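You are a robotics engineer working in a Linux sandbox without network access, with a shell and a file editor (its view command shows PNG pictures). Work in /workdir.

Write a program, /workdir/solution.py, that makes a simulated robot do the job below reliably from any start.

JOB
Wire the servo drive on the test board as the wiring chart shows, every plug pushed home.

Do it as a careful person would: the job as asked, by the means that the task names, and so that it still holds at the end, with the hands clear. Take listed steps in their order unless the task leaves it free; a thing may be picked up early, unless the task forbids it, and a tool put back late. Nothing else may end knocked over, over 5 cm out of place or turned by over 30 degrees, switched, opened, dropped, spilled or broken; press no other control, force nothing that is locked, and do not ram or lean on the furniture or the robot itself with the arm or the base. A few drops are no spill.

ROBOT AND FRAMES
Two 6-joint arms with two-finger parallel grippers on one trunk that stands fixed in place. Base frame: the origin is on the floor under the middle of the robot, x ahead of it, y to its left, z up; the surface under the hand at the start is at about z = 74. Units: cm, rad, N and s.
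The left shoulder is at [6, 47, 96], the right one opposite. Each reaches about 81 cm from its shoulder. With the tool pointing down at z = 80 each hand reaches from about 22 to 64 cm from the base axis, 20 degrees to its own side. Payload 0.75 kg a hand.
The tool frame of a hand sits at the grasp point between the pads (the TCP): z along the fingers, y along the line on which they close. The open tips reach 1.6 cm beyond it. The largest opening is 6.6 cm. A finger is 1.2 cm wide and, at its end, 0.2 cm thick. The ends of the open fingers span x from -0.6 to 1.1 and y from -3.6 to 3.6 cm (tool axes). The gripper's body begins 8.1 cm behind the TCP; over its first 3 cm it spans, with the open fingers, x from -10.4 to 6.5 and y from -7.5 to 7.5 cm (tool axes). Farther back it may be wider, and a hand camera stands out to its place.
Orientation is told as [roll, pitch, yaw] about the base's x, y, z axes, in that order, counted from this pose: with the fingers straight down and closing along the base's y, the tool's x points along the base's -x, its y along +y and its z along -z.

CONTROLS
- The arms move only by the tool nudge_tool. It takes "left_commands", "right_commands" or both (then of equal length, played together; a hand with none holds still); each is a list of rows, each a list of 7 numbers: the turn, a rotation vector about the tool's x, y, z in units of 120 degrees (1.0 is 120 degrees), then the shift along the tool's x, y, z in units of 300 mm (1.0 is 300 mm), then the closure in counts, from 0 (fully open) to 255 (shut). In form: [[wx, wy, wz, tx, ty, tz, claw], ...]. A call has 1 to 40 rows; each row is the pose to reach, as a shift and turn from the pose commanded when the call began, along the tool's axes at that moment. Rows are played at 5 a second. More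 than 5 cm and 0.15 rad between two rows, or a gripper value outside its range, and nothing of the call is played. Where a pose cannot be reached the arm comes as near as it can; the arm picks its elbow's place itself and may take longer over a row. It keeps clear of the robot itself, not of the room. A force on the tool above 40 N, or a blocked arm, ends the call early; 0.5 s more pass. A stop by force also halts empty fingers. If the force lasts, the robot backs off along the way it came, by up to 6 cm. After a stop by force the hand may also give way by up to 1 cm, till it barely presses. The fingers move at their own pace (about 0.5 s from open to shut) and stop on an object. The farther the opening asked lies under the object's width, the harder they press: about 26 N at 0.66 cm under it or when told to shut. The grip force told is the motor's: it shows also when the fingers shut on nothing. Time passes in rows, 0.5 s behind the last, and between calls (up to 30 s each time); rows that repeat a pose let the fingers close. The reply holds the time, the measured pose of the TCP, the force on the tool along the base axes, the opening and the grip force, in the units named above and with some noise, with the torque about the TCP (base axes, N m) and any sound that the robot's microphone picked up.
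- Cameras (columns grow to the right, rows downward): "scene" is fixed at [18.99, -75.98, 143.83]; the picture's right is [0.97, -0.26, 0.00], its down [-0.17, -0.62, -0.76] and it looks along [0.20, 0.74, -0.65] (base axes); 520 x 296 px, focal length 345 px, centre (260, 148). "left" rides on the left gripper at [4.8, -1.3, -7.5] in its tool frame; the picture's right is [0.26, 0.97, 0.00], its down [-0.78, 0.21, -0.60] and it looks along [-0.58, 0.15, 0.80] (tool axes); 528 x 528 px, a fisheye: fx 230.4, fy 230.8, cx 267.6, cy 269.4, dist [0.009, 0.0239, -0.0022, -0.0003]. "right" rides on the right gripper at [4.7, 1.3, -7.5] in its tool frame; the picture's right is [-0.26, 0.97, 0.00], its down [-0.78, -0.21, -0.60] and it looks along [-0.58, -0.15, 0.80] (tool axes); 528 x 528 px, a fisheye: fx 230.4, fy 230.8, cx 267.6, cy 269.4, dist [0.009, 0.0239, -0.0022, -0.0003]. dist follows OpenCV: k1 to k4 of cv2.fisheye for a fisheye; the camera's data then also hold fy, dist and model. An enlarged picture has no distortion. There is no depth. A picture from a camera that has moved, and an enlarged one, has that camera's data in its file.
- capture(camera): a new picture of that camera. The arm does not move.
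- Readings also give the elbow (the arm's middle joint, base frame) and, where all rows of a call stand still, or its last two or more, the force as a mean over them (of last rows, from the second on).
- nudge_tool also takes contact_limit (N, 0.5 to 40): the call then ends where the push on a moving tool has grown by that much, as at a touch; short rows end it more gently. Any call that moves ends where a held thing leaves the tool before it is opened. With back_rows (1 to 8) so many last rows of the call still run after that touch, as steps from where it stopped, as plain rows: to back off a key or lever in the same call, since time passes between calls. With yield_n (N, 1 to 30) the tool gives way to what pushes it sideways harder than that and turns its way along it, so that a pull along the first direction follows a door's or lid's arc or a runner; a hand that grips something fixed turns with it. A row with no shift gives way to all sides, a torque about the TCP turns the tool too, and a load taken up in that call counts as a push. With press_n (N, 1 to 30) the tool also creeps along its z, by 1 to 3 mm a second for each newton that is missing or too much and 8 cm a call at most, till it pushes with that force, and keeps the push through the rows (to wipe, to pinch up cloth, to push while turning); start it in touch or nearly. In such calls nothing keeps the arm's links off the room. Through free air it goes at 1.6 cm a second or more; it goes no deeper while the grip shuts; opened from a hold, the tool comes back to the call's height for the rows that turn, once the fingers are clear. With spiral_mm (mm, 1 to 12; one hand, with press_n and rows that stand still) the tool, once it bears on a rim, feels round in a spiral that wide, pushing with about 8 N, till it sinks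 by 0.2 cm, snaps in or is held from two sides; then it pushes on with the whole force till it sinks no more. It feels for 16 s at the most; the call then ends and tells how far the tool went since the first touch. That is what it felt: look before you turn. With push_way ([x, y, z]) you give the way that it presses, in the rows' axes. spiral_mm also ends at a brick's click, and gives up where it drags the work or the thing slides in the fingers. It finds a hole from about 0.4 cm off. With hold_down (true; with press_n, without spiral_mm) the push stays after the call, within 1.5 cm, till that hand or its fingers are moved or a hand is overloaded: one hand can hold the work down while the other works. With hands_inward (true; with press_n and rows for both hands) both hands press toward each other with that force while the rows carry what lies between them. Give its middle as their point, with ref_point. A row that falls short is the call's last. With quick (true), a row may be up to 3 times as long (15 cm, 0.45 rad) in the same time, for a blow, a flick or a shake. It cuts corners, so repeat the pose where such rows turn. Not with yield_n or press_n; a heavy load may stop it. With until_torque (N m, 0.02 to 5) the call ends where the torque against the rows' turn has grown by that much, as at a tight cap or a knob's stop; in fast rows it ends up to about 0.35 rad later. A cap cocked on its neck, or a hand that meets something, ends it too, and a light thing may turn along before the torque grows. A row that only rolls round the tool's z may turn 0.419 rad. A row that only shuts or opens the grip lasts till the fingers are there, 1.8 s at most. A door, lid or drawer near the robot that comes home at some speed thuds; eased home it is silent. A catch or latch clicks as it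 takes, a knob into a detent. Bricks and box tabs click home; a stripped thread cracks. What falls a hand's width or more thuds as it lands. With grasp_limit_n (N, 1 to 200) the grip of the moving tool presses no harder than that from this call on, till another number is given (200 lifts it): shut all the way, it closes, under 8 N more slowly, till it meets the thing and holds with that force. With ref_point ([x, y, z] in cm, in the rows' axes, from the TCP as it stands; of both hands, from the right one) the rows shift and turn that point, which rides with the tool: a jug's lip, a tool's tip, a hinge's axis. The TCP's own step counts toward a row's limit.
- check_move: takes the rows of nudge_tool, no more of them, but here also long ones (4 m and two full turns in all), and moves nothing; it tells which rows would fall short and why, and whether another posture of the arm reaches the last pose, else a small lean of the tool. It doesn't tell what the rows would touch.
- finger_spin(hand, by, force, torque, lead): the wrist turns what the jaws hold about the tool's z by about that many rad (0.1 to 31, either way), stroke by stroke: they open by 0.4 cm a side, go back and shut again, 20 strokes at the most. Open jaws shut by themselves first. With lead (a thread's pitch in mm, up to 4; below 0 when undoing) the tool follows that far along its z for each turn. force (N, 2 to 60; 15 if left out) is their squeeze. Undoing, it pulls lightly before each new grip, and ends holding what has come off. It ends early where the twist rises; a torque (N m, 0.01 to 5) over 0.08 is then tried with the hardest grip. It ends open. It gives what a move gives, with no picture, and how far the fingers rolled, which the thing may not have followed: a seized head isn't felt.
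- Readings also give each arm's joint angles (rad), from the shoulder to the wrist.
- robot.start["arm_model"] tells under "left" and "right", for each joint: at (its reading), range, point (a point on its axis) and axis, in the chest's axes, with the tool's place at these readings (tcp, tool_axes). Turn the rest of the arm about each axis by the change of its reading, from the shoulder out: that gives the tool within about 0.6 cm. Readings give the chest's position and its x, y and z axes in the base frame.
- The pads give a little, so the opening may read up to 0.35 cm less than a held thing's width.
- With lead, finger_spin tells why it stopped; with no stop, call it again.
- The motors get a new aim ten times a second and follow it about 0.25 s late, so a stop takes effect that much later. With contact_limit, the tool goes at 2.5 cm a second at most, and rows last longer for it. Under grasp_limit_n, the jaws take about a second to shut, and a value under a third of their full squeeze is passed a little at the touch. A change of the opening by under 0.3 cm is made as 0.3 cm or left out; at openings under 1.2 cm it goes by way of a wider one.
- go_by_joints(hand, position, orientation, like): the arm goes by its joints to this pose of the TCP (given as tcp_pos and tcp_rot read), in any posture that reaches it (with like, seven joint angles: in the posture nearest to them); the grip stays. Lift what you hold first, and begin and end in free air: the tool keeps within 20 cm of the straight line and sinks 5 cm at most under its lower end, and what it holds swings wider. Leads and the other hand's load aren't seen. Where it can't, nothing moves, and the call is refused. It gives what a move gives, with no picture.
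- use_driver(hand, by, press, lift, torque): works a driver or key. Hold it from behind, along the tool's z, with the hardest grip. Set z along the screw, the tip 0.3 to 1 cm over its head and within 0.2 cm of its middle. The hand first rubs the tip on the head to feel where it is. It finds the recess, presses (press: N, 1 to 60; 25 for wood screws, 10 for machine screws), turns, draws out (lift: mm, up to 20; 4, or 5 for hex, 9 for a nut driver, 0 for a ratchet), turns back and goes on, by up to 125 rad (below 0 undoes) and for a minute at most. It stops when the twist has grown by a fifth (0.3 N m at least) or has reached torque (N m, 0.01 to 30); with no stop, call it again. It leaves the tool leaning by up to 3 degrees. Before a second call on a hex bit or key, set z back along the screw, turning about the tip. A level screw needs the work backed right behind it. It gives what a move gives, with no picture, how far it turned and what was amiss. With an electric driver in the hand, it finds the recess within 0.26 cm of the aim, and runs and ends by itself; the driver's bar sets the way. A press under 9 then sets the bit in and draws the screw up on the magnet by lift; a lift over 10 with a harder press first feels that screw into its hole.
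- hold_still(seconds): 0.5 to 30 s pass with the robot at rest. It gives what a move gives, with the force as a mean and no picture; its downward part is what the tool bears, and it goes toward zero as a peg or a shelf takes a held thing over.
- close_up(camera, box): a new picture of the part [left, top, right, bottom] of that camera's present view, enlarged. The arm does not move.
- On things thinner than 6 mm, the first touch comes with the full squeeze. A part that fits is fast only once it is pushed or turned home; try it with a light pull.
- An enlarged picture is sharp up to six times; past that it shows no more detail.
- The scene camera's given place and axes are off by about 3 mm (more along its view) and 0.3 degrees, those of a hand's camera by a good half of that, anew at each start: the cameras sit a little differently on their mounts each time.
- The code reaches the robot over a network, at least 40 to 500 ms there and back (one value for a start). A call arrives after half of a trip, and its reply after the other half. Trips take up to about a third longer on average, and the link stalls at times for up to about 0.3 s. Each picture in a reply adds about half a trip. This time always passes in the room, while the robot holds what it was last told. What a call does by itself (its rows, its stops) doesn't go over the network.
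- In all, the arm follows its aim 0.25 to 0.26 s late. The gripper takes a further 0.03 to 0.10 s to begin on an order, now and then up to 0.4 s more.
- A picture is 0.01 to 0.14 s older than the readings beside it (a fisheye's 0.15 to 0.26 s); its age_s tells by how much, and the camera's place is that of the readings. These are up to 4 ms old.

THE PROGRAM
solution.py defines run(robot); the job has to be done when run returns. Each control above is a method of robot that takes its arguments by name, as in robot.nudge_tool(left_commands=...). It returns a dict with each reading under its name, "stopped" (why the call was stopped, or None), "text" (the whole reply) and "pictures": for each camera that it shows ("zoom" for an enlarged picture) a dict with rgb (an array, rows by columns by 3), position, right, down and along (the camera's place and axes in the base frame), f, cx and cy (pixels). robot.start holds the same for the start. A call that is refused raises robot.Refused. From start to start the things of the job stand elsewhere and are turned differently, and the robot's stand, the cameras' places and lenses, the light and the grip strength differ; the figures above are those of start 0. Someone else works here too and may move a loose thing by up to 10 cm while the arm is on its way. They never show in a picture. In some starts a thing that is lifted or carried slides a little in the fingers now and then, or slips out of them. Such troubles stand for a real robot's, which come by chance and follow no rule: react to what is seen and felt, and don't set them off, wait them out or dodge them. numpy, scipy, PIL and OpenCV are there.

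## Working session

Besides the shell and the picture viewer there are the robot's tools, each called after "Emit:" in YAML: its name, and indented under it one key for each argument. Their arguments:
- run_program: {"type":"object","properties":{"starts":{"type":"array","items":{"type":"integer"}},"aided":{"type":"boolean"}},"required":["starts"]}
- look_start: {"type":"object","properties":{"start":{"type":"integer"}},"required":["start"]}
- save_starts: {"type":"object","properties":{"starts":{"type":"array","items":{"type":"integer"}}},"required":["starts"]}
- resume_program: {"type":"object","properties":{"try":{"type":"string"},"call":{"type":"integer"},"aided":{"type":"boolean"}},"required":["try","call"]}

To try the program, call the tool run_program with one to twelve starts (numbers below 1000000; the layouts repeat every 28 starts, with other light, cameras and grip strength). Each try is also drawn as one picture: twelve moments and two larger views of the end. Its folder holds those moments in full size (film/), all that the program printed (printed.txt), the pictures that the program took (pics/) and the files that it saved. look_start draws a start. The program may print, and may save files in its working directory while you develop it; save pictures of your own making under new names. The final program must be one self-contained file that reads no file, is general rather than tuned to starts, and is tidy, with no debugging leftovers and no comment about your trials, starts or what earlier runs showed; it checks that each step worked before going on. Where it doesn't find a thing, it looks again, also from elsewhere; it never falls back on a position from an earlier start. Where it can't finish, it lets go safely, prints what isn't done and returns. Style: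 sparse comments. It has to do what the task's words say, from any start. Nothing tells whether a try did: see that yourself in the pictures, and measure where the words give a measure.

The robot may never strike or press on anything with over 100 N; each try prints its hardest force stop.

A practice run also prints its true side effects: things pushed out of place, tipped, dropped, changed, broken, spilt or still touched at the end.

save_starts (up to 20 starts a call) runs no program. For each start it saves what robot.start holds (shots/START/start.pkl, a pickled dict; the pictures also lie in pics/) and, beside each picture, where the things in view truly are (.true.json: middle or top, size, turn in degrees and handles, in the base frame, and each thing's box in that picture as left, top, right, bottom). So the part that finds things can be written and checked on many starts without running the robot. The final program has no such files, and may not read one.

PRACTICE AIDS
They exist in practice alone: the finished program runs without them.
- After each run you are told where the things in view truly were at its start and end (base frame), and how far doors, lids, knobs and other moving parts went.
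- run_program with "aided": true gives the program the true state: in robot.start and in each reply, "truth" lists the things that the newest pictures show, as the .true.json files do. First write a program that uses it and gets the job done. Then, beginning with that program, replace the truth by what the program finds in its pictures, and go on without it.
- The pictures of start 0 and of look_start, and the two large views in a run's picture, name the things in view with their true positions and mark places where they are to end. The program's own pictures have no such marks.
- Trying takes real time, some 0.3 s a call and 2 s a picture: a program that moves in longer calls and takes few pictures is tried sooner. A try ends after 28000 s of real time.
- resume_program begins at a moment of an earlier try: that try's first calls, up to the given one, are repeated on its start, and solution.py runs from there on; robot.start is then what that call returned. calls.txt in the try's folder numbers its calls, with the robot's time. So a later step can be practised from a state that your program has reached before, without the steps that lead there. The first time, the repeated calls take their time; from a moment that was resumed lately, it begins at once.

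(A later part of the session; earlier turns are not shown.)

View /workdir/v/a.png

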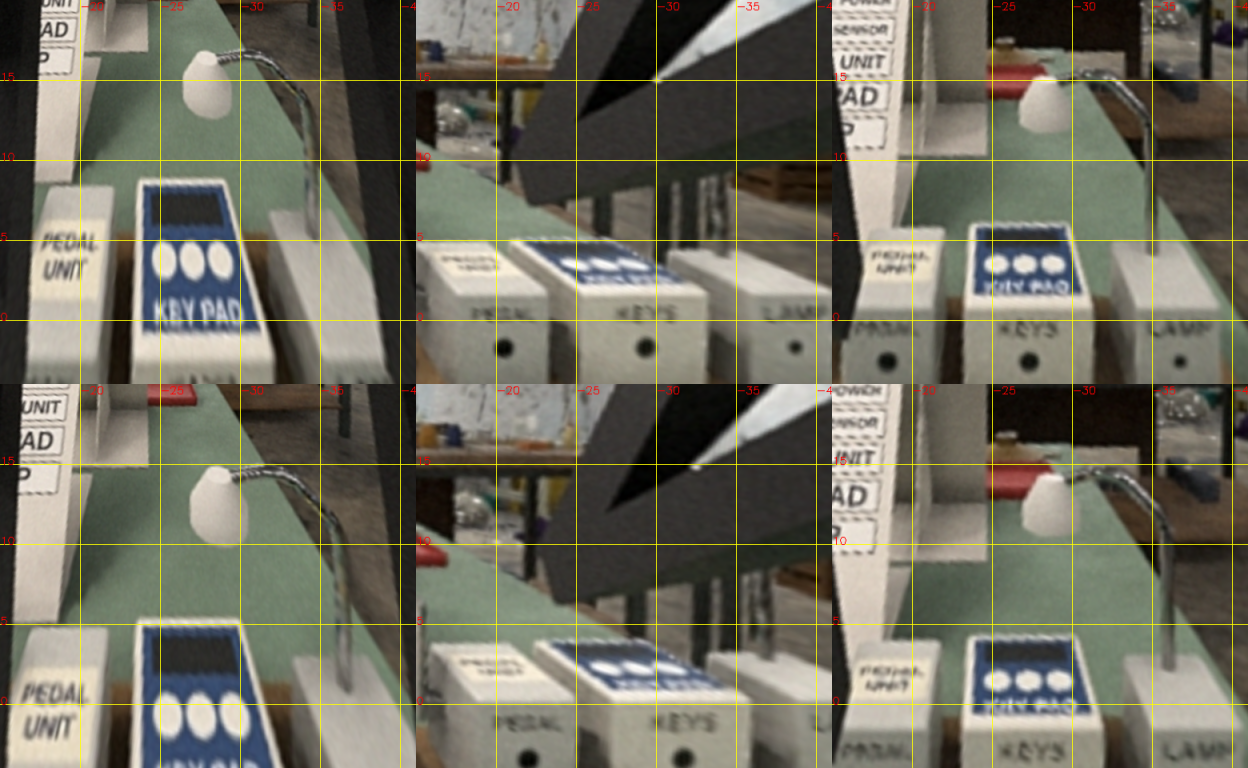

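```bash
cd /workdir && ls -la . src && cat build.py && cat src/a_core.py
```

```text
.:
total 87208
drwxr-xr-x  8 agent agent     4096 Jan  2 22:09 .
drwxr-xr-x 22 root  root      4096 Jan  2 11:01 ..
-rw-r--r--  1 agent agent    34324 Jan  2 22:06 S.py
-rw-r--r--  1 agent agent     1558 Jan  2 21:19 b1.py
-rw-r--r--  1 agent agent     1457 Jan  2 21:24 b2.py
-rw-r--r--  1 agent agent      750 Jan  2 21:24 b3.py
-rw-r--r--  1 agent agent      344 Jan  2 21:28 build.py
-rw-r--r--  1 agent agent     4735 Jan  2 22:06 dev.py
-rw-r--r--  1 agent agent      871 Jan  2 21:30 devlog.py
-rw-r--r--  1 agent agent     1193 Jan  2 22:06 exp.py
-rw-r--r--  1 agent agent      713 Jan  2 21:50 exp0.py
-rw-r--r--  1 agent agent     2150 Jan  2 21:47 f1.py
-rw-r--r--  1 agent agent     2666 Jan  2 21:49 f2.py
-rw-r--r--  1 agent agent     2226 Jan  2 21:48 f3.py
-rw-r--r--  1 agent agent     1807 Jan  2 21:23 fit1.py
-rw-r--r--  1 agent agent      570 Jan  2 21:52 g1.py
-rw-r--r--  1 agent agent     1052 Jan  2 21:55 g2.py
-rw-r--r--  1 agent agent     1505 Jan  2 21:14 kin.py
-rw-r--r--  1 agent agent     2962 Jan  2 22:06 lib1.py
-rw-r--r--  1 agent agent     1532 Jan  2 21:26 mk_tmpl.py
-rw-r--r--  1 agent agent      127 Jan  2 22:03 mkstate.py
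-rw-r--r--  1 agent agent      606 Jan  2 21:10 mont.py
-rw-r--r--  1 agent agent     2566 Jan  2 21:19 obs0.pkl
drwxr-xr-x  2 agent agent     4096 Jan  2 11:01 pics
-rw-r--r--  1 agent agent  5065863 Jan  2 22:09 r12.pkl
-rw-r--r--  1 agent agent 30348004 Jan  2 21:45 r9.pkl
drwxr-xr-x 26 agent agent     4096 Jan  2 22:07 runs
-rw-r--r--  1 agent agent     5527 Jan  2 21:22 sfm.py
drwxr-xr-x 34 agent agent     4096 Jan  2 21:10 shots
-rw-r--r--  1 agent agent      906 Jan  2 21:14 simple.py
-rw-r--r--  1 agent agent    49440 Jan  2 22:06 solution.py
drwxr-xr-x  2 agent agent     4096 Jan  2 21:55 src
drwxr-xr-x  3 agent agent     4096 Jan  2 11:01 start0
-rw-r--r--  1 agent agent 53591822 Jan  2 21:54 startviews.pkl
-rw-r--r--  1 agent agent    10082 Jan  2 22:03 state.py
-rw-r--r--  1 agent agent     1015 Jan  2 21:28 t1.py
-rw-r--r--  1 agent agent     1149 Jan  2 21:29 t2.py
-rw-r--r--  1 agent agent      559 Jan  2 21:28 t3.py
drwxr-xr-x  2 agent agent     4096 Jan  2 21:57 v
-rw-r--r--  1 agent agent    37861 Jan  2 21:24 views0.pkl
-rw-r--r--  1 agent agent     1585 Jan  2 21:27 words.txt

src:
total 44
drwxr-xr-x 2 agent agent  4096 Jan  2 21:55 .
drwxr-xr-x 8 agent agent  4096 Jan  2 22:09 ..
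-rw-r--r-- 1 agent agent 14763 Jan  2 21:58 a_core.py
-rw-r--r-- 1 agent agent  6842 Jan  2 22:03 b_arm.py
-rw-r--r-- 1 agent agent  3703 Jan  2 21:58 c_outline.py
-rw-r--r-- 1 agent agent  7432 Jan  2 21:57 d_plugs.py
import sys,glob
def core(parts='abcdefgh'):
    s='\n\n'.join(open(f).read() for f in sorted(glob.glob('src/*.py')) if f[4] in parts)
    return s.replace('@WORDS@',open('words.txt').read())
if __name__=='__main__':
    s=core();open('S.py','w').write(s)
    for f in sys.argv[1:]: s+='\n\n'+open(f).read()
    open('solution.py','w').write(s)
"""Wires the servo drive: reads the chart, picks up each plug and pushes it into its labelled socket.

All work is done in the board frame (cm): the origin is the middle socket of the control box,
x points into the sockets, y to the left and z up.
"""
import base64
import zlib

import cv2
import numpy as np
from scipy.spatial.transform import Rotation

SIDE = {"left": 1, "right": -1}
OTHER = {"left": "right", "right": "left"}
EX, EY, EZ = np.eye(3)
TABLE = -4.2
TABLE_IN_BASE = 74.0

SOCKETS = [("POWER", 25.87), ("SENSOR", 20.87), ("POWER", 9.2), ("SENSOR", 4.6), ("LAMP", 0.0),
           ("KEYS", -4.6), ("PEDAL", -9.2), ("PEDAL", -19.12), ("KEYS", -27.09), ("LAMP", -35.53)]
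HOLES = {"POWER": (1.93, 0.99), "SENSOR": (1.33, 0.79), "LAMP": (0.7,), "KEYS": (1.09,), "PEDAL": (1.09,)}

# The lettering of the five labels, 84 x 28 pixels each.
LETTERING = (
@WORDS@
)
WORDS = dict(zip(HOLES, np.frombuffer(zlib.decompress(base64.b64decode(LETTERING)), np.uint8)
                 .reshape(5, 28, 84).astype(np.float32) / 3))


# ---------------------------------------------------------------- geometry

def turn(vector):
    return cv2.Rodrigues(np.asarray(vector, float))[0]


def turn_of(R):
    return Rotation.from_matrix(R).as_rotvec()


def unit(v):
    return v / (np.linalg.norm(v, axis=-1, keepdims=True) + 1e-12)


def wrap(angle):
    return (angle + np.pi) % (2 * np.pi) - np.pi


def frame(R, p):
    T = np.eye(4)
    T[:3, :3], T[:3, 3] = R, p
    return T


def inverse(T):
    return frame(T[:3, :3].T, -T[:3, :3].T @ T[:3, 3])


def apply(T, points):
    return np.asarray(points, float) @ T[:3, :3].T + T[:3, 3]


def shifted(T, by):
    return frame(T[:3, :3], T[:3, 3] + by)


def stepped(T, step):
    """T moved by a shift and a rotation vector along its own axes."""
    return T @ frame(turn(step[3:]), step[:3])


def step_between(A, B):
    D = inverse(A) @ B
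    return np.r_[D[:3, 3], turn_of(D[:3, :3])]


DOWN = np.diag([-1.0, 1.0, -1.0])


def tool_pose(position, yaw=0.0, lean=0.0):
    """Fingers down, leaning forward by lean, with the camera behind them."""
    return frame(turn(EZ * yaw) @ turn(-EY * lean) @ DOWN, position)


def links(hand, q):
    """Shoulder, elbow, wrist and the tool's frame, in the base frame."""
    s = SIDE[hand]
    shoulder = np.array([6.0, 47.0 * s, 96.0])
    R = turn(-EZ * s * q[0]) @ turn(EY * q[1])
    elbow = shoulder + R @ [6.0, 0.0, 30.0]
    R = R @ turn(EY * (q[2] - np.pi / 2))
    wrist = elbow + 30.0 * R[:, 0]
    R = R @ turn(-EX * s * q[3]) @ turn(EY * q[4]) @ turn(-EX * s * q[5])
    return shoulder, elbow, wrist, frame(R @ turn(EY * np.pi / 2), wrist + 19.97 * R[:, 0])


def forward(hand, q):
    return links(hand, q)[3]


def joints_for(hand, T):
    """Joint angles with the elbow up and the wrist bent down; None beyond reach."""
    s = SIDE[hand]
    w = T[:3, 3] - 19.97 * T[:3, 2] - [6.0, 47.0 * s, 96.0]
    upper, crook, d = np.hypot(6, 30), np.arctan2(6, 30), np.linalg.norm(w)
    if not 3.0 < d < upper + 29.99:
        return None
    q0 = -s * np.arctan2(w[1], w[0])
    q1 = np.arctan2(np.hypot(w[0], w[1]), w[2]) - np.arccos((upper ** 2 + d * d - 900) / (2 * upper * d)) - crook
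    q2 = np.pi - np.arccos((upper ** 2 + 900 - d * d) / (60 * upper)) + crook
    M = (turn(-EZ * s * q0) @ turn(EY * (q1 + q2 - np.pi / 2))).T @ T[:3, :3] @ turn(-EY * np.pi / 2)
    return np.array([q0, q1, q2, -s * np.arctan2(M[1, 0], -M[2, 0]), np.arccos(np.clip(M[0, 0], -1, 1)),
                     -s * np.arctan2(M[0, 1], M[0, 2])])


def slopes(function, x, h=1e-4):
    f = function(x)
    return f, np.stack([(function(x + h * e) - f) / h for e in np.eye(len(x))], -1)


def read_joints(reply, hand):
    return np.array(reply[hand + "_joint angles"])[[0, 1, 3, 4, 5, 6]]


def read_pose(reply, hand):
    return frame(Rotation.from_euler("xyz", reply[hand + "_tcp_rot"]).as_matrix() @ DOWN, reply[hand + "_tcp_pos"])


# ---------------------------------------------------------------- pictures

class View:
    """A picture of a hand camera with its lens; T is the camera's frame on the board."""

    def __init__(self, picture, hand, q, opening=0.0):
        self.rgb, self.hand, self.q, self.opening = np.ascontiguousarray(picture["rgb"]), hand, q, opening
        u, _, v = np.linalg.svd(np.array([picture["right"], picture["down"], picture["along"]], float).T)
        self.read = frame(u @ v, picture["position"])
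        self.f = np.array([picture["f"], picture.get("fy", picture["f"])])
        self.c = np.array([picture["cx"], picture["cy"]]) - 0.5
        self.k = np.array(picture["dist"]) if picture.get("model") == "fisheye" else None
        self.T = self.seat = self.maps = None

    def stretch(self, angle):
        a = angle * angle
        return 1 + a * (self.k[0] + a * (self.k[1] + a * (self.k[2] + a * self.k[3])))

    def pixels(self, X):
        """Pixels of points given in the camera's own frame."""
        if self.k is None:
            return X[..., :2] / np.maximum(X[..., 2:], 1e-3) * self.f + self.c
        r = np.hypot(X[..., 0], X[..., 1]) + 1e-9
        angle = np.minimum(np.arctan2(r, X[..., 2]), 1.6)
        return X[..., :2] * (angle * self.stretch(angle) / r)[..., None] * self.f + self.c

    def project(self, points, T=None):
        return self.pixels(apply(inverse(self.T if T is None else T), points))

    def shows(self, uv):
        size = np.array(self.rgb.shape[1::-1])
        inside = ((uv > 1) & (uv < size - 2)).all(-1)
        return inside if self.k is None else inside & (np.linalg.norm(uv - size / 2, axis=-1) < 0.49 * size[0])

    def past_fingers(self, points):
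        """Which points of the board frame the fingers leave in sight."""
        eye = self.seat[:3, 3]
        ray = apply(self.seat @ inverse(self.T), points) - eye
        at = eye + ray * (1.6 - eye[2]) / np.maximum(ray[..., 2:], 1e-3)
        return (at[..., 0] > 1.5) | ((np.abs(at[..., 1]) < self.opening / 2 - 0.5) & (at[..., 0] > -5))

    def sample(self, points, image=None):
        uv = self.project(points).astype(np.float32)
        return cv2.remap(self.rgb if image is None else image, uv, None, cv2.INTER_CUBIC), self.shows(uv)


def grid(corner, right, down, columns, rows, pitch):
    v, u = (np.mgrid[:rows, :columns] + 0.5) * pitch
    return np.asarray(corner, float) + u[..., None] * right + v[..., None] * down


def peak(score):
    """Best score and its place (column, row), to a fraction of a pixel; None at the border."""
    _, best, _, (u, v) = cv2.minMaxLoc(score)
    if not (0 < u < score.shape[1] - 1 and 0 < v < score.shape[0] - 1):
        return best, None
    fine = [0.5 * (a - c) / min(a - 2 * b + c, -1e-9) for a, b, c in (score[v, u - 1:u + 2], score[v - 1:v + 2, u])]
    return best, np.array([u, v]) + fine


def match(image, template):
    score = cv2.matchTemplate(image, template, cv2.TM_CCOEFF_NORMED)
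    return np.nan_to_num(score, nan=0.0, posinf=0.0, neginf=0.0)


# ---------------------------------------------------------------- the board

PITCH = 0.05


def socket_print(word):
    """Label and hole as they appear on a unit's face: y from 2.5 to -2.5, z from 3 to -1.4."""
    P = grid((0, 2.5, 3.0), -EY, -EZ, 100, 88, PITCH)
    y, z, size = np.abs(P[..., 1]), np.abs(P[..., 2]), HOLES[word]
    outside = np.hypot(y, z) - size[0] / 2 if len(size) == 1 else np.maximum(y - size[0] / 2, z - size[1] / 2)
    ink = np.clip(0.5 - outside / PITCH, 0, 1).astype(np.float32)
    ink[8:36, 8:92] = WORDS[word]
    return 1 - ink


PRINTS = {word: socket_print(word) for word in HOLES}
PATCHES = [(7, 8, 43, 28), (50, 8, 43, 28), (24, 44, 52, 32)]


def grey_of(view):
    return cv2.cvtColor(view.rgb, cv2.COLOR_RGB2GRAY).astype(np.float32)


def find_marks(view, reach, least=0.8):
    """Label halves and holes near where the view's pose puts them: board points and their pixels."""
    grey, n = grey_of(view), int(round(reach / PITCH))
    points, seen, names = [], [], []
    for index, (word, y) in enumerate(SOCKETS):
        centre = np.array([0.0, y, 1.0])
        uv = view.project([centre, centre + 0.1 * EY, centre + 0.1 * EZ])
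        blur = 0.1 / (np.linalg.norm(uv[1:] - uv[0], axis=1) + 1e-9) / PITCH
        if not view.shows(uv[0]) or view.T[0, 3] > -1 or blur.max() > 6:
            continue
        model = cv2.GaussianBlur(PRINTS[word], (0, 0), 0.7 * blur[0] + 0.2, sigmaY=0.7 * blur[1] + 0.2)
        corner = np.array([0, y + 2.5 + n * PITCH, 3 + n * PITCH])
        flat, inside = view.sample(grid(corner, -EY, -EZ, 100 + 2 * n, 88 + 2 * n, PITCH), grey)
        for part, (u, v, w, h) in enumerate(PATCHES):
            if not inside[v + n:v + n + h, u + n:u + n + w].all():
                continue
            best, at = peak(match(flat[v:v + h + 2 * n, u:u + w + 2 * n], model[v:v + h, u:u + w]))
            if at is not None and best > (least + 0.1 if part == 2 else least):
                point = np.array([0, y + 2.5 - (u + w / 2) * PITCH, 3 - (v + h / 2) * PITCH])
                points.append(point)
                seen.append(view.project(point - np.r_[0, at - n] * PITCH))
                names.append((index, part))
    return np.array(points), np.array(seen), names


def search_board(view):
    """Score and base-frame pose (x, y, z, yaw) of the board; the view's T is in the base frame."""
    pitch, grey = 0.125, grey_of(view)
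    small = {word: cv2.GaussianBlur(cv2.resize(image, (40, 35), interpolation=cv2.INTER_AREA), (0, 0), 0.8)[2:31, 2:38]
             for word, image in PRINTS.items()}
    height, found = TABLE_IN_BASE - TABLE, (0.0, None)
    for x in np.arange(37.0, 64.0, 0.75):
        for yaw in np.arange(-0.15, 0.16, 0.05):
            right = -turn(EZ * yaw) @ EY
            corner = np.array([x, -5, height + 5.75]) - 60 * right
            flat, inside = view.sample(grid(corner, right, -EZ, 1040, 77, pitch), grey)
            flat[~inside] = 0
            flat += np.float32(2) * (np.indices(flat.shape).sum(0) % 2)
            scores = {word: cv2.dilate(np.maximum(match(flat, image) - 0.45, 0), np.ones((5, 5)))
                      for word, image in small.items()}
            total = sum(scores[word][:, int((26 - y) / pitch):][:, :500] for word, y in SOCKETS)
            _, best, _, (u, v) = cv2.minMaxLoc(total)
            best -= 0.02 * abs(v - 24)
            if best > found[0]:
                origin = corner + (u * pitch + 2.25 + 26) * right
                found = (best, np.array([origin[0], origin[1], height + (24 - v) * pitch, yaw]))
    return found


class Calibration:
    """Kalman filter over the board's pose and, for each arm, its joint offsets and its camera's seat."""

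    PART = {"left": slice(4, 16), "right": slice(16, 28)}

    def __init__(self):
        arm = [0.02, 0.012, 0.012, 0.035, 0.035, 0.035] + [0.3] * 3 + [0.004] * 3
        self.x = np.r_[48.0, -6.0, TABLE_IN_BASE - TABLE, 0.0, np.zeros(24)]
        self.P = np.diag(np.r_[3.0, 3.0, 0.05, 0.08, arm, arm] ** 2)

    def board(self, x=None):
        x = self.x if x is None else x
        return frame(turn(EZ * x[3]), x[:3])

    def offsets(self, hand):
        return self.x[self.PART[hand]][:6]

    def true(self, hand, q, read, x=None):
        """Where a frame that rides on the hand truly is on the board."""
        x = self.x if x is None else x
        return inverse(self.board(x)) @ forward(hand, q + x[self.PART[hand]][:6]) @ inverse(forward(hand, q)) @ read

    def camera(self, view, x=None):
        x = self.x if x is None else x
        return stepped(self.true(view.hand, view.q, view.read, x), x[self.PART[view.hand]][6:])

    def joints(self, hand, T):
        q = joints_for(hand, self.board() @ T)
        return None if q is None else q - self.offsets(hand)

    def fit(self, view, points, seen, softness):
        """State, covariance, camera pose and pixel errors that explain one picture's marks."""
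        prior = np.r_[self.x, np.zeros(6)]
        spread = np.diag(np.r_[np.zeros(28), [0.04] * 3, [0.0012] * 3] ** 2)
        spread[:28, :28] = self.P
        weight, x = np.linalg.inv(spread), prior.copy()
        used = np.r_[0:4, self.PART[view.hand], 28:34]

        def place(values):
            state = x.copy()
            state[used] = values
            return stepped(self.camera(view, state), state[28:])

        for soft in softness:
            error, part = slopes(lambda values: (view.project(points, place(values)) - seen).ravel(), x[used])
            J = np.zeros((len(error), 34))
            J[:, used] = part
            w = np.repeat(1 / (1 + (error.reshape(-1, 2) ** 2).sum(1) / soft ** 2), 2) / (0.6 * soft) ** 2
            H = J.T @ (J * w[:, None]) + weight
            x = x - np.linalg.solve(H, J.T @ (w * error) + weight @ (x - prior))
        T = place(x[used])
        return x[:28], np.linalg.inv(H)[:28, :28], T, np.linalg.norm(view.project(points, T) - seen, axis=1)

    def doubt(self, view):
        """How far from their predicted places the marks may lie, in cm."""
        T = self.camera(view)
        y = np.clip(T[1, 3] + np.array([-15, 0, 15]), -36, 26)
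        points = apply(inverse(T), np.c_[np.zeros(3), y, np.ones(3)])
        _, J = slopes(lambda x: apply(self.camera(view, x), points).ravel(), self.x)
        return 3 * np.sqrt(np.diag(J @ self.P @ J.T).max())

    def observe(self, view, learn=True, start=None):
        """Sets the view's pose from the labels that it shows; returns the marks that agree with it."""
        view.T = self.camera(view) if start is None else start
        reach, scale = np.clip(self.doubt(view) + 0.25, 0.4, 1.6), view.f[0] / 230
        for radius, softness in ((reach, (12, 6, 3, 1.5, 0.8)), (0.25, (3, 1.5, 0.8, 0.5, 0.4))):
            points, seen, names = find_marks(view, radius)
            if len(names) < 3:
                view.T = self.camera(view)
                return []
            x, P, view.T, error = self.fit(view, points, seen, np.array(softness) * np.sqrt(scale))
        good = [name for name, e in zip(names, error) if e < 0.8 * scale]
        if len(good) < max(3, 0.6 * len(names)):
            view.T = self.camera(view)
            return []
        if learn and len(good) >= 5:
            self.x, self.P = x, P
        return good

    def acquire(self, view):
        """Finds the board in an arm's first picture of it."""
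        view.T = view.read
        score, pose = search_board(view)
        if score < 1.0:
            return False
        if self.P[0, 0] > 8:
            self.x[[0, 1, 3]] = pose[[0, 1, 3]]
        return len(self.observe(view, start=inverse(self.board(pose)) @ view.read)) >= 8

    def set_seat(self, hand, shift):
        at = self.PART[hand].start + 6 + np.arange(3)
        self.x[at], self.P[at, at] = shift, 0.04 ** 2
```

```bash
cd /workdir && cat src/b_arm.py src/c_outline.py
```

```text
# ---------------------------------------------------------------- arms

ROW_SHIFT, ROW_TURN = 4.6, 0.14
JOINT_LOW = np.array([-2.9, -1.7, 0.42, -2.9, 0.22, -2.95])
JOINT_HIGH = np.array([2.9, 1.19, 2.95, 2.9, 2.12, 2.95])
OPEN = 6.6


class Trouble(Exception):
    """A step did not work and has to be tried anew."""


def claw_for(opening):
    return float(np.clip(255 * (1 - opening / OPEN), 0, 255))


def blend(A, B, share):
    return frame(turn(share * turn_of(B[:3, :3] @ A[:3, :3].T)) @ A[:3, :3], A[:3, 3] + share * (B[:3, 3] - A[:3, 3]))


def heading(T):
    """The yaw of a tool pose."""
    return np.arctan2(-T[0, 1], T[1, 1])


def line(A, B, shift, angle):
    step = step_between(A, B)
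    n = int(max(1, np.ceil(np.linalg.norm(step[:3]) / shift), np.ceil(np.linalg.norm(step[3:]) / angle)))
    return [blend(A, B, k / n) for k in range(1, n + 1)]


class Arm:
    """Moves one arm in the board frame, leading each joint by the lag that its friction causes."""

    def __init__(self, robot, hand, calibration):
        self.robot, self.hand, self.cal, self.side = robot, hand, calibration, SIDE[hand]
        self.reply = robot.start
        self.aim = read_pose(self.reply, hand)
        self.aim_known = False
        self.claw = 0.0
        self.way = np.ones(6)
        self.gains = np.ones(3)
        self.last = None

    def joints(self):
        rough, fine = read_joints(self.reply, self.hand), joints_for(self.hand, read_pose(self.reply, self.hand))
        return fine if fine is not None and np.abs(fine - rough).max() < 0.02 else rough

    def pose(self):
        return self.cal.true(self.hand, self.joints(), read_pose(self.reply, self.hand))

    def width(self):
        return self.reply[self.hand + "_gripper_width"]

    def force(self):
        return self.cal.board()[:3, :3].T @ np.array(self.reply[self.hand + "_ft_force"])

    def reaches(self, T, spare=0.0):
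        q = self.cal.joints(self.hand, T)
        return q is not None and (q > JOINT_LOW + spare).all() and (q < JOINT_HIGH - spare).all()

    def lag(self, q, way):
        """How far each joint stops from its command after moving up (way 1) or down (way -1)."""
        shoulder, _, wrist, _ = links(self.hand, q)
        lifting = 0.0009 * np.linalg.norm((wrist - shoulder)[:2])
        return np.where(way > 0, [-0.003, 0.003, -0.003, -0.002, -0.003, -0.002],
                        [0.003, lifting, 0.013, 0.004, 0.004, 0.002])

    def play(self, aims, **options):
        """Plays commanded poses of the base frame; returns why the robot stopped early, if it did."""
        poses, last = [], self.aim
        for aim in aims:
            poses += line(last, aim, ROW_SHIFT, ROW_TURN)
            last = aim
        for k in range(0, len(poses), 40):
            steps = [step_between(self.aim, T) for T in poses[k:k + 40]]
            rows = [[*map(float, s[3:] / (2 * np.pi / 3)), *map(float, s[:3] / 30), self.claw] for s in steps]
            self.reply = self.robot.nudge_tool(**{self.hand + "_commands": rows}, **options)
            self.aim = poses[k:k + 40][-1]
            if self.reply["stopped"]:
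                self.aim, self.aim_known = read_pose(self.reply, self.hand), False
                return self.reply["stopped"]
        return None

    def commands(self, poses):
        last, aims = self.joints(), []
        for T in poses:
            q = self.cal.joints(self.hand, T)
            if q is None:
                raise Trouble("a pose is out of reach")
            moved = np.abs(q - last) > 0.002
            self.way = np.where(moved, np.sign(q - last), self.way)
            last = np.where(moved, q, last)
            aims.append(forward(self.hand, q - self.lag(q, self.way)))
        return aims

    def move(self, *poses, shift=2.6, angle=0.11, settle=1, **options):
        path, last = [], self.pose()
        for T in poses:
            path += line(last, T, shift, angle)
            last = T
        return self.play(self.commands(path + [last] * settle), **options)

    def route(self, A, B):
        """Poses from A to B with the wrist on a straight line, turning the way that the joints allow."""
        wrists = [apply(T, -19.97 * EZ) for T in (A, B)]
        short = wrap(heading(B) - heading(A))
        for swing in (short, short - 2 * np.pi * np.sign(short)):
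            unturned = frame(turn(-EZ * swing) @ B[:3, :3], B[:3, 3])
            n = int(max(2, abs(swing) / 0.1, np.linalg.norm(wrists[1] - wrists[0]) / 2.5))
            path = []
            for share in np.arange(n + 1) / n:
                R = turn(EZ * swing * share) @ blend(A, unturned, share)[:3, :3]
                path.append(frame(R, wrists[0] + share * (wrists[1] - wrists[0]) + 19.97 * R[:, 2]))
            joints = [self.cal.joints(self.hand, T) for T in path]
            if all(q is not None for q in joints) and np.abs(np.diff(joints, axis=0)).max() < 1:
                return path[1:]
        raise Trouble("no way to the next pose")

    def travel(self, T, height, **options):
        """Goes to T by way of that height."""
        here = self.pose()
        A, B = (shifted(P, EZ * max(height - P[2, 3], 0)) for P in (here, T))
        return self.move(A, *self.route(A, B), T, shift=3.5, angle=0.13, **options)

    def jump(self, T):
        """Goes by joints to a pose in free air, which also makes the commanded pose known."""
        q = self.cal.joints(self.hand, T)
        if q is None:
            raise Trouble("a pose is out of reach")
        aim = forward(self.hand, q)
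        self.reply = self.robot.go_by_joints(
            hand=self.hand, position=aim[:3, 3].tolist(), like=np.insert(q, 2, 0.0).tolist(),
            orientation=Rotation.from_matrix(aim[:3, :3] @ DOWN).as_euler("xyz").tolist())
        self.aim, self.aim_known = aim, not self.reply["stopped"]

    def grip(self, opening, **options):
        self.claw = claw_for(opening)
        return self.play([self.aim] * 2, **options)

    def look(self, centre=None, half=60):
        """A new picture, or an enlarged one of the square around that pixel."""
        if centre is None:
            picture = self.robot.capture(camera=self.hand)["pictures"][self.hand]
        else:
            u, v = (int(c) for c in np.clip(centre, half, 528 - half))
            box = [u - half, v - half, u + half, v + half]
            picture = self.robot.close_up(camera=self.hand, box=box)["pictures"]["zoom"]
        view = View(picture, self.hand, self.joints(), self.width())
        view.T = self.cal.camera(view)
        view.seat = inverse(self.pose()) @ view.T
        gains = table_gains(view) if centre is None else None
        self.gains = self.gains if gains is None else gains
        view.maps = colour_maps(view.rgb, self.gains)
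        self.last = view if centre is None else self.last
        return view
# ---------------------------------------------------------------- outlines

def hull_points(view, T, corners, count):
    """Points spread along the outline of a convex solid at T (camera frame), and their outward normals in pixels."""
    uv = view.pixels(apply(T, corners))
    ring = cv2.convexHull(uv.astype(np.float32), returnPoints=False)[:, 0]
    return edge_points(view, T, corners[np.r_[ring, ring[0]]], count)


def edge_points(view, T, chain, count):
    uv = view.pixels(apply(T, chain))
    run = np.r_[0, np.cumsum(np.linalg.norm(np.diff(uv, axis=0), axis=1))]
    at = (np.arange(count) + 0.5) / count * run[-1]
    points = np.stack([np.interp(at, run, column) for column in chain.T], -1)
    normals = unit(np.diff(uv, axis=0))[np.searchsorted(run, at) - 1] @ [[0, -1], [1, 0]]
    return points, normals * np.sign(((view.pixels(apply(T, points)) - uv.mean(0)) * normals).sum())


def find_edges(image, uv, normals, reach, blur):
    """Along each normal: how far out the image falls most steeply, and by how much."""
    step = max(0.5, blur / 2)
    n, pad = int(reach / step) + 1, 6
    t = np.arange(-n - pad, n + pad + 1) * step
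    profile = cv2.remap(image, (uv[:, None] + t[:, None] * normals[:, None]).astype(np.float32), None,
                        cv2.INTER_LINEAR, borderMode=cv2.BORDER_REPLICATE)
    s = np.arange(-pad, pad + 1) * step / blur
    kernel = -s * np.exp(-0.5 * s * s)
    fall = cv2.filter2D(profile, -1, (2 * kernel / np.abs(kernel).sum())[None])[:, pad - 1:1 - pad]
    k = 1 + np.argmax(fall[:, 1:-1] * np.exp(-0.4 * (t[pad:-pad] / reach) ** 2), axis=1)
    a, b, c = (fall[np.arange(len(k)), k + d] for d in (-1, 0, 1))
    fine = np.clip(0.5 * (a - c) / np.minimum(a - 2 * b + c, -1e-6), -1, 1)
    return t[k + pad - 1] + fine * step, np.where((b >= a) & (b >= c), b, 0)


def fit_outline(edges_of, spread, reaches):
    """Parameters (zero at the outset) that lay a model's edges on those of the pictures, and the share that agree.

    edges_of(x) lists, for each group of edges: view, image, x -> frame in the camera, points, normals.
    """
    x, prior = np.zeros(len(spread)), np.diag(1 / np.square(spread))
    for reach in reaches:
        H, g, agree = prior.copy(), prior @ x, []
        for view, image, place, points, normals in edges_of(x):
            uv, J = slopes(lambda y: view.pixels(apply(place(y), points)), x)
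            cm = view.f[0] / np.linalg.norm(apply(place(x), points), axis=1).mean()
            width = max(reach * cm, 1.5)
            off, fall = find_edges(image, uv, normals, width, max(0.9, 0.15 * width))
            J = np.einsum("ni,nik->nk", normals, J)
            w = np.clip((fall - 0.12) / 0.25, 0, 1) * view.shows(uv)
            agree.append((w * (np.abs(off) < max(0.07 * cm, 0.9)))[view.shows(uv)])
            w = w / (1 + (off / (0.35 * width)) ** 2) ** 2 / (0.35 * width) ** 2
            H, g = H + J.T @ (J * w[:, None]), g - J.T @ (w * off)
        x = x - np.linalg.solve(H, g)
    agree = np.concatenate(agree)
    return x, agree.sum() / max(len(agree), 20)


def seat_shift(view, tool):
    """How far the camera sits from its given place, from the open fingertips in its picture; None if unclear."""
    fingertip = np.array([[1.28, 4.56, -0.3], [0.99, 3.33, 1.6], [0.1, 3.29, 1.6]])
    dark = -np.log(grey_of(view) + 15)

    def place(x):
        return inverse(stepped(view.read, np.r_[x, 0, 0, 0])) @ tool

    def edges_of(x):
        return [(view, dark, place, *edge_points(view, place(x), fingertip * [1, side, 1], 24)) for side in (1, -1)]

    x, agreement = fit_outline(edges_of, [0.5] * 3, np.repeat(np.geomspace(0.8, 0.08, 6), 2))
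    return x if agreement > 0.5 else None
```

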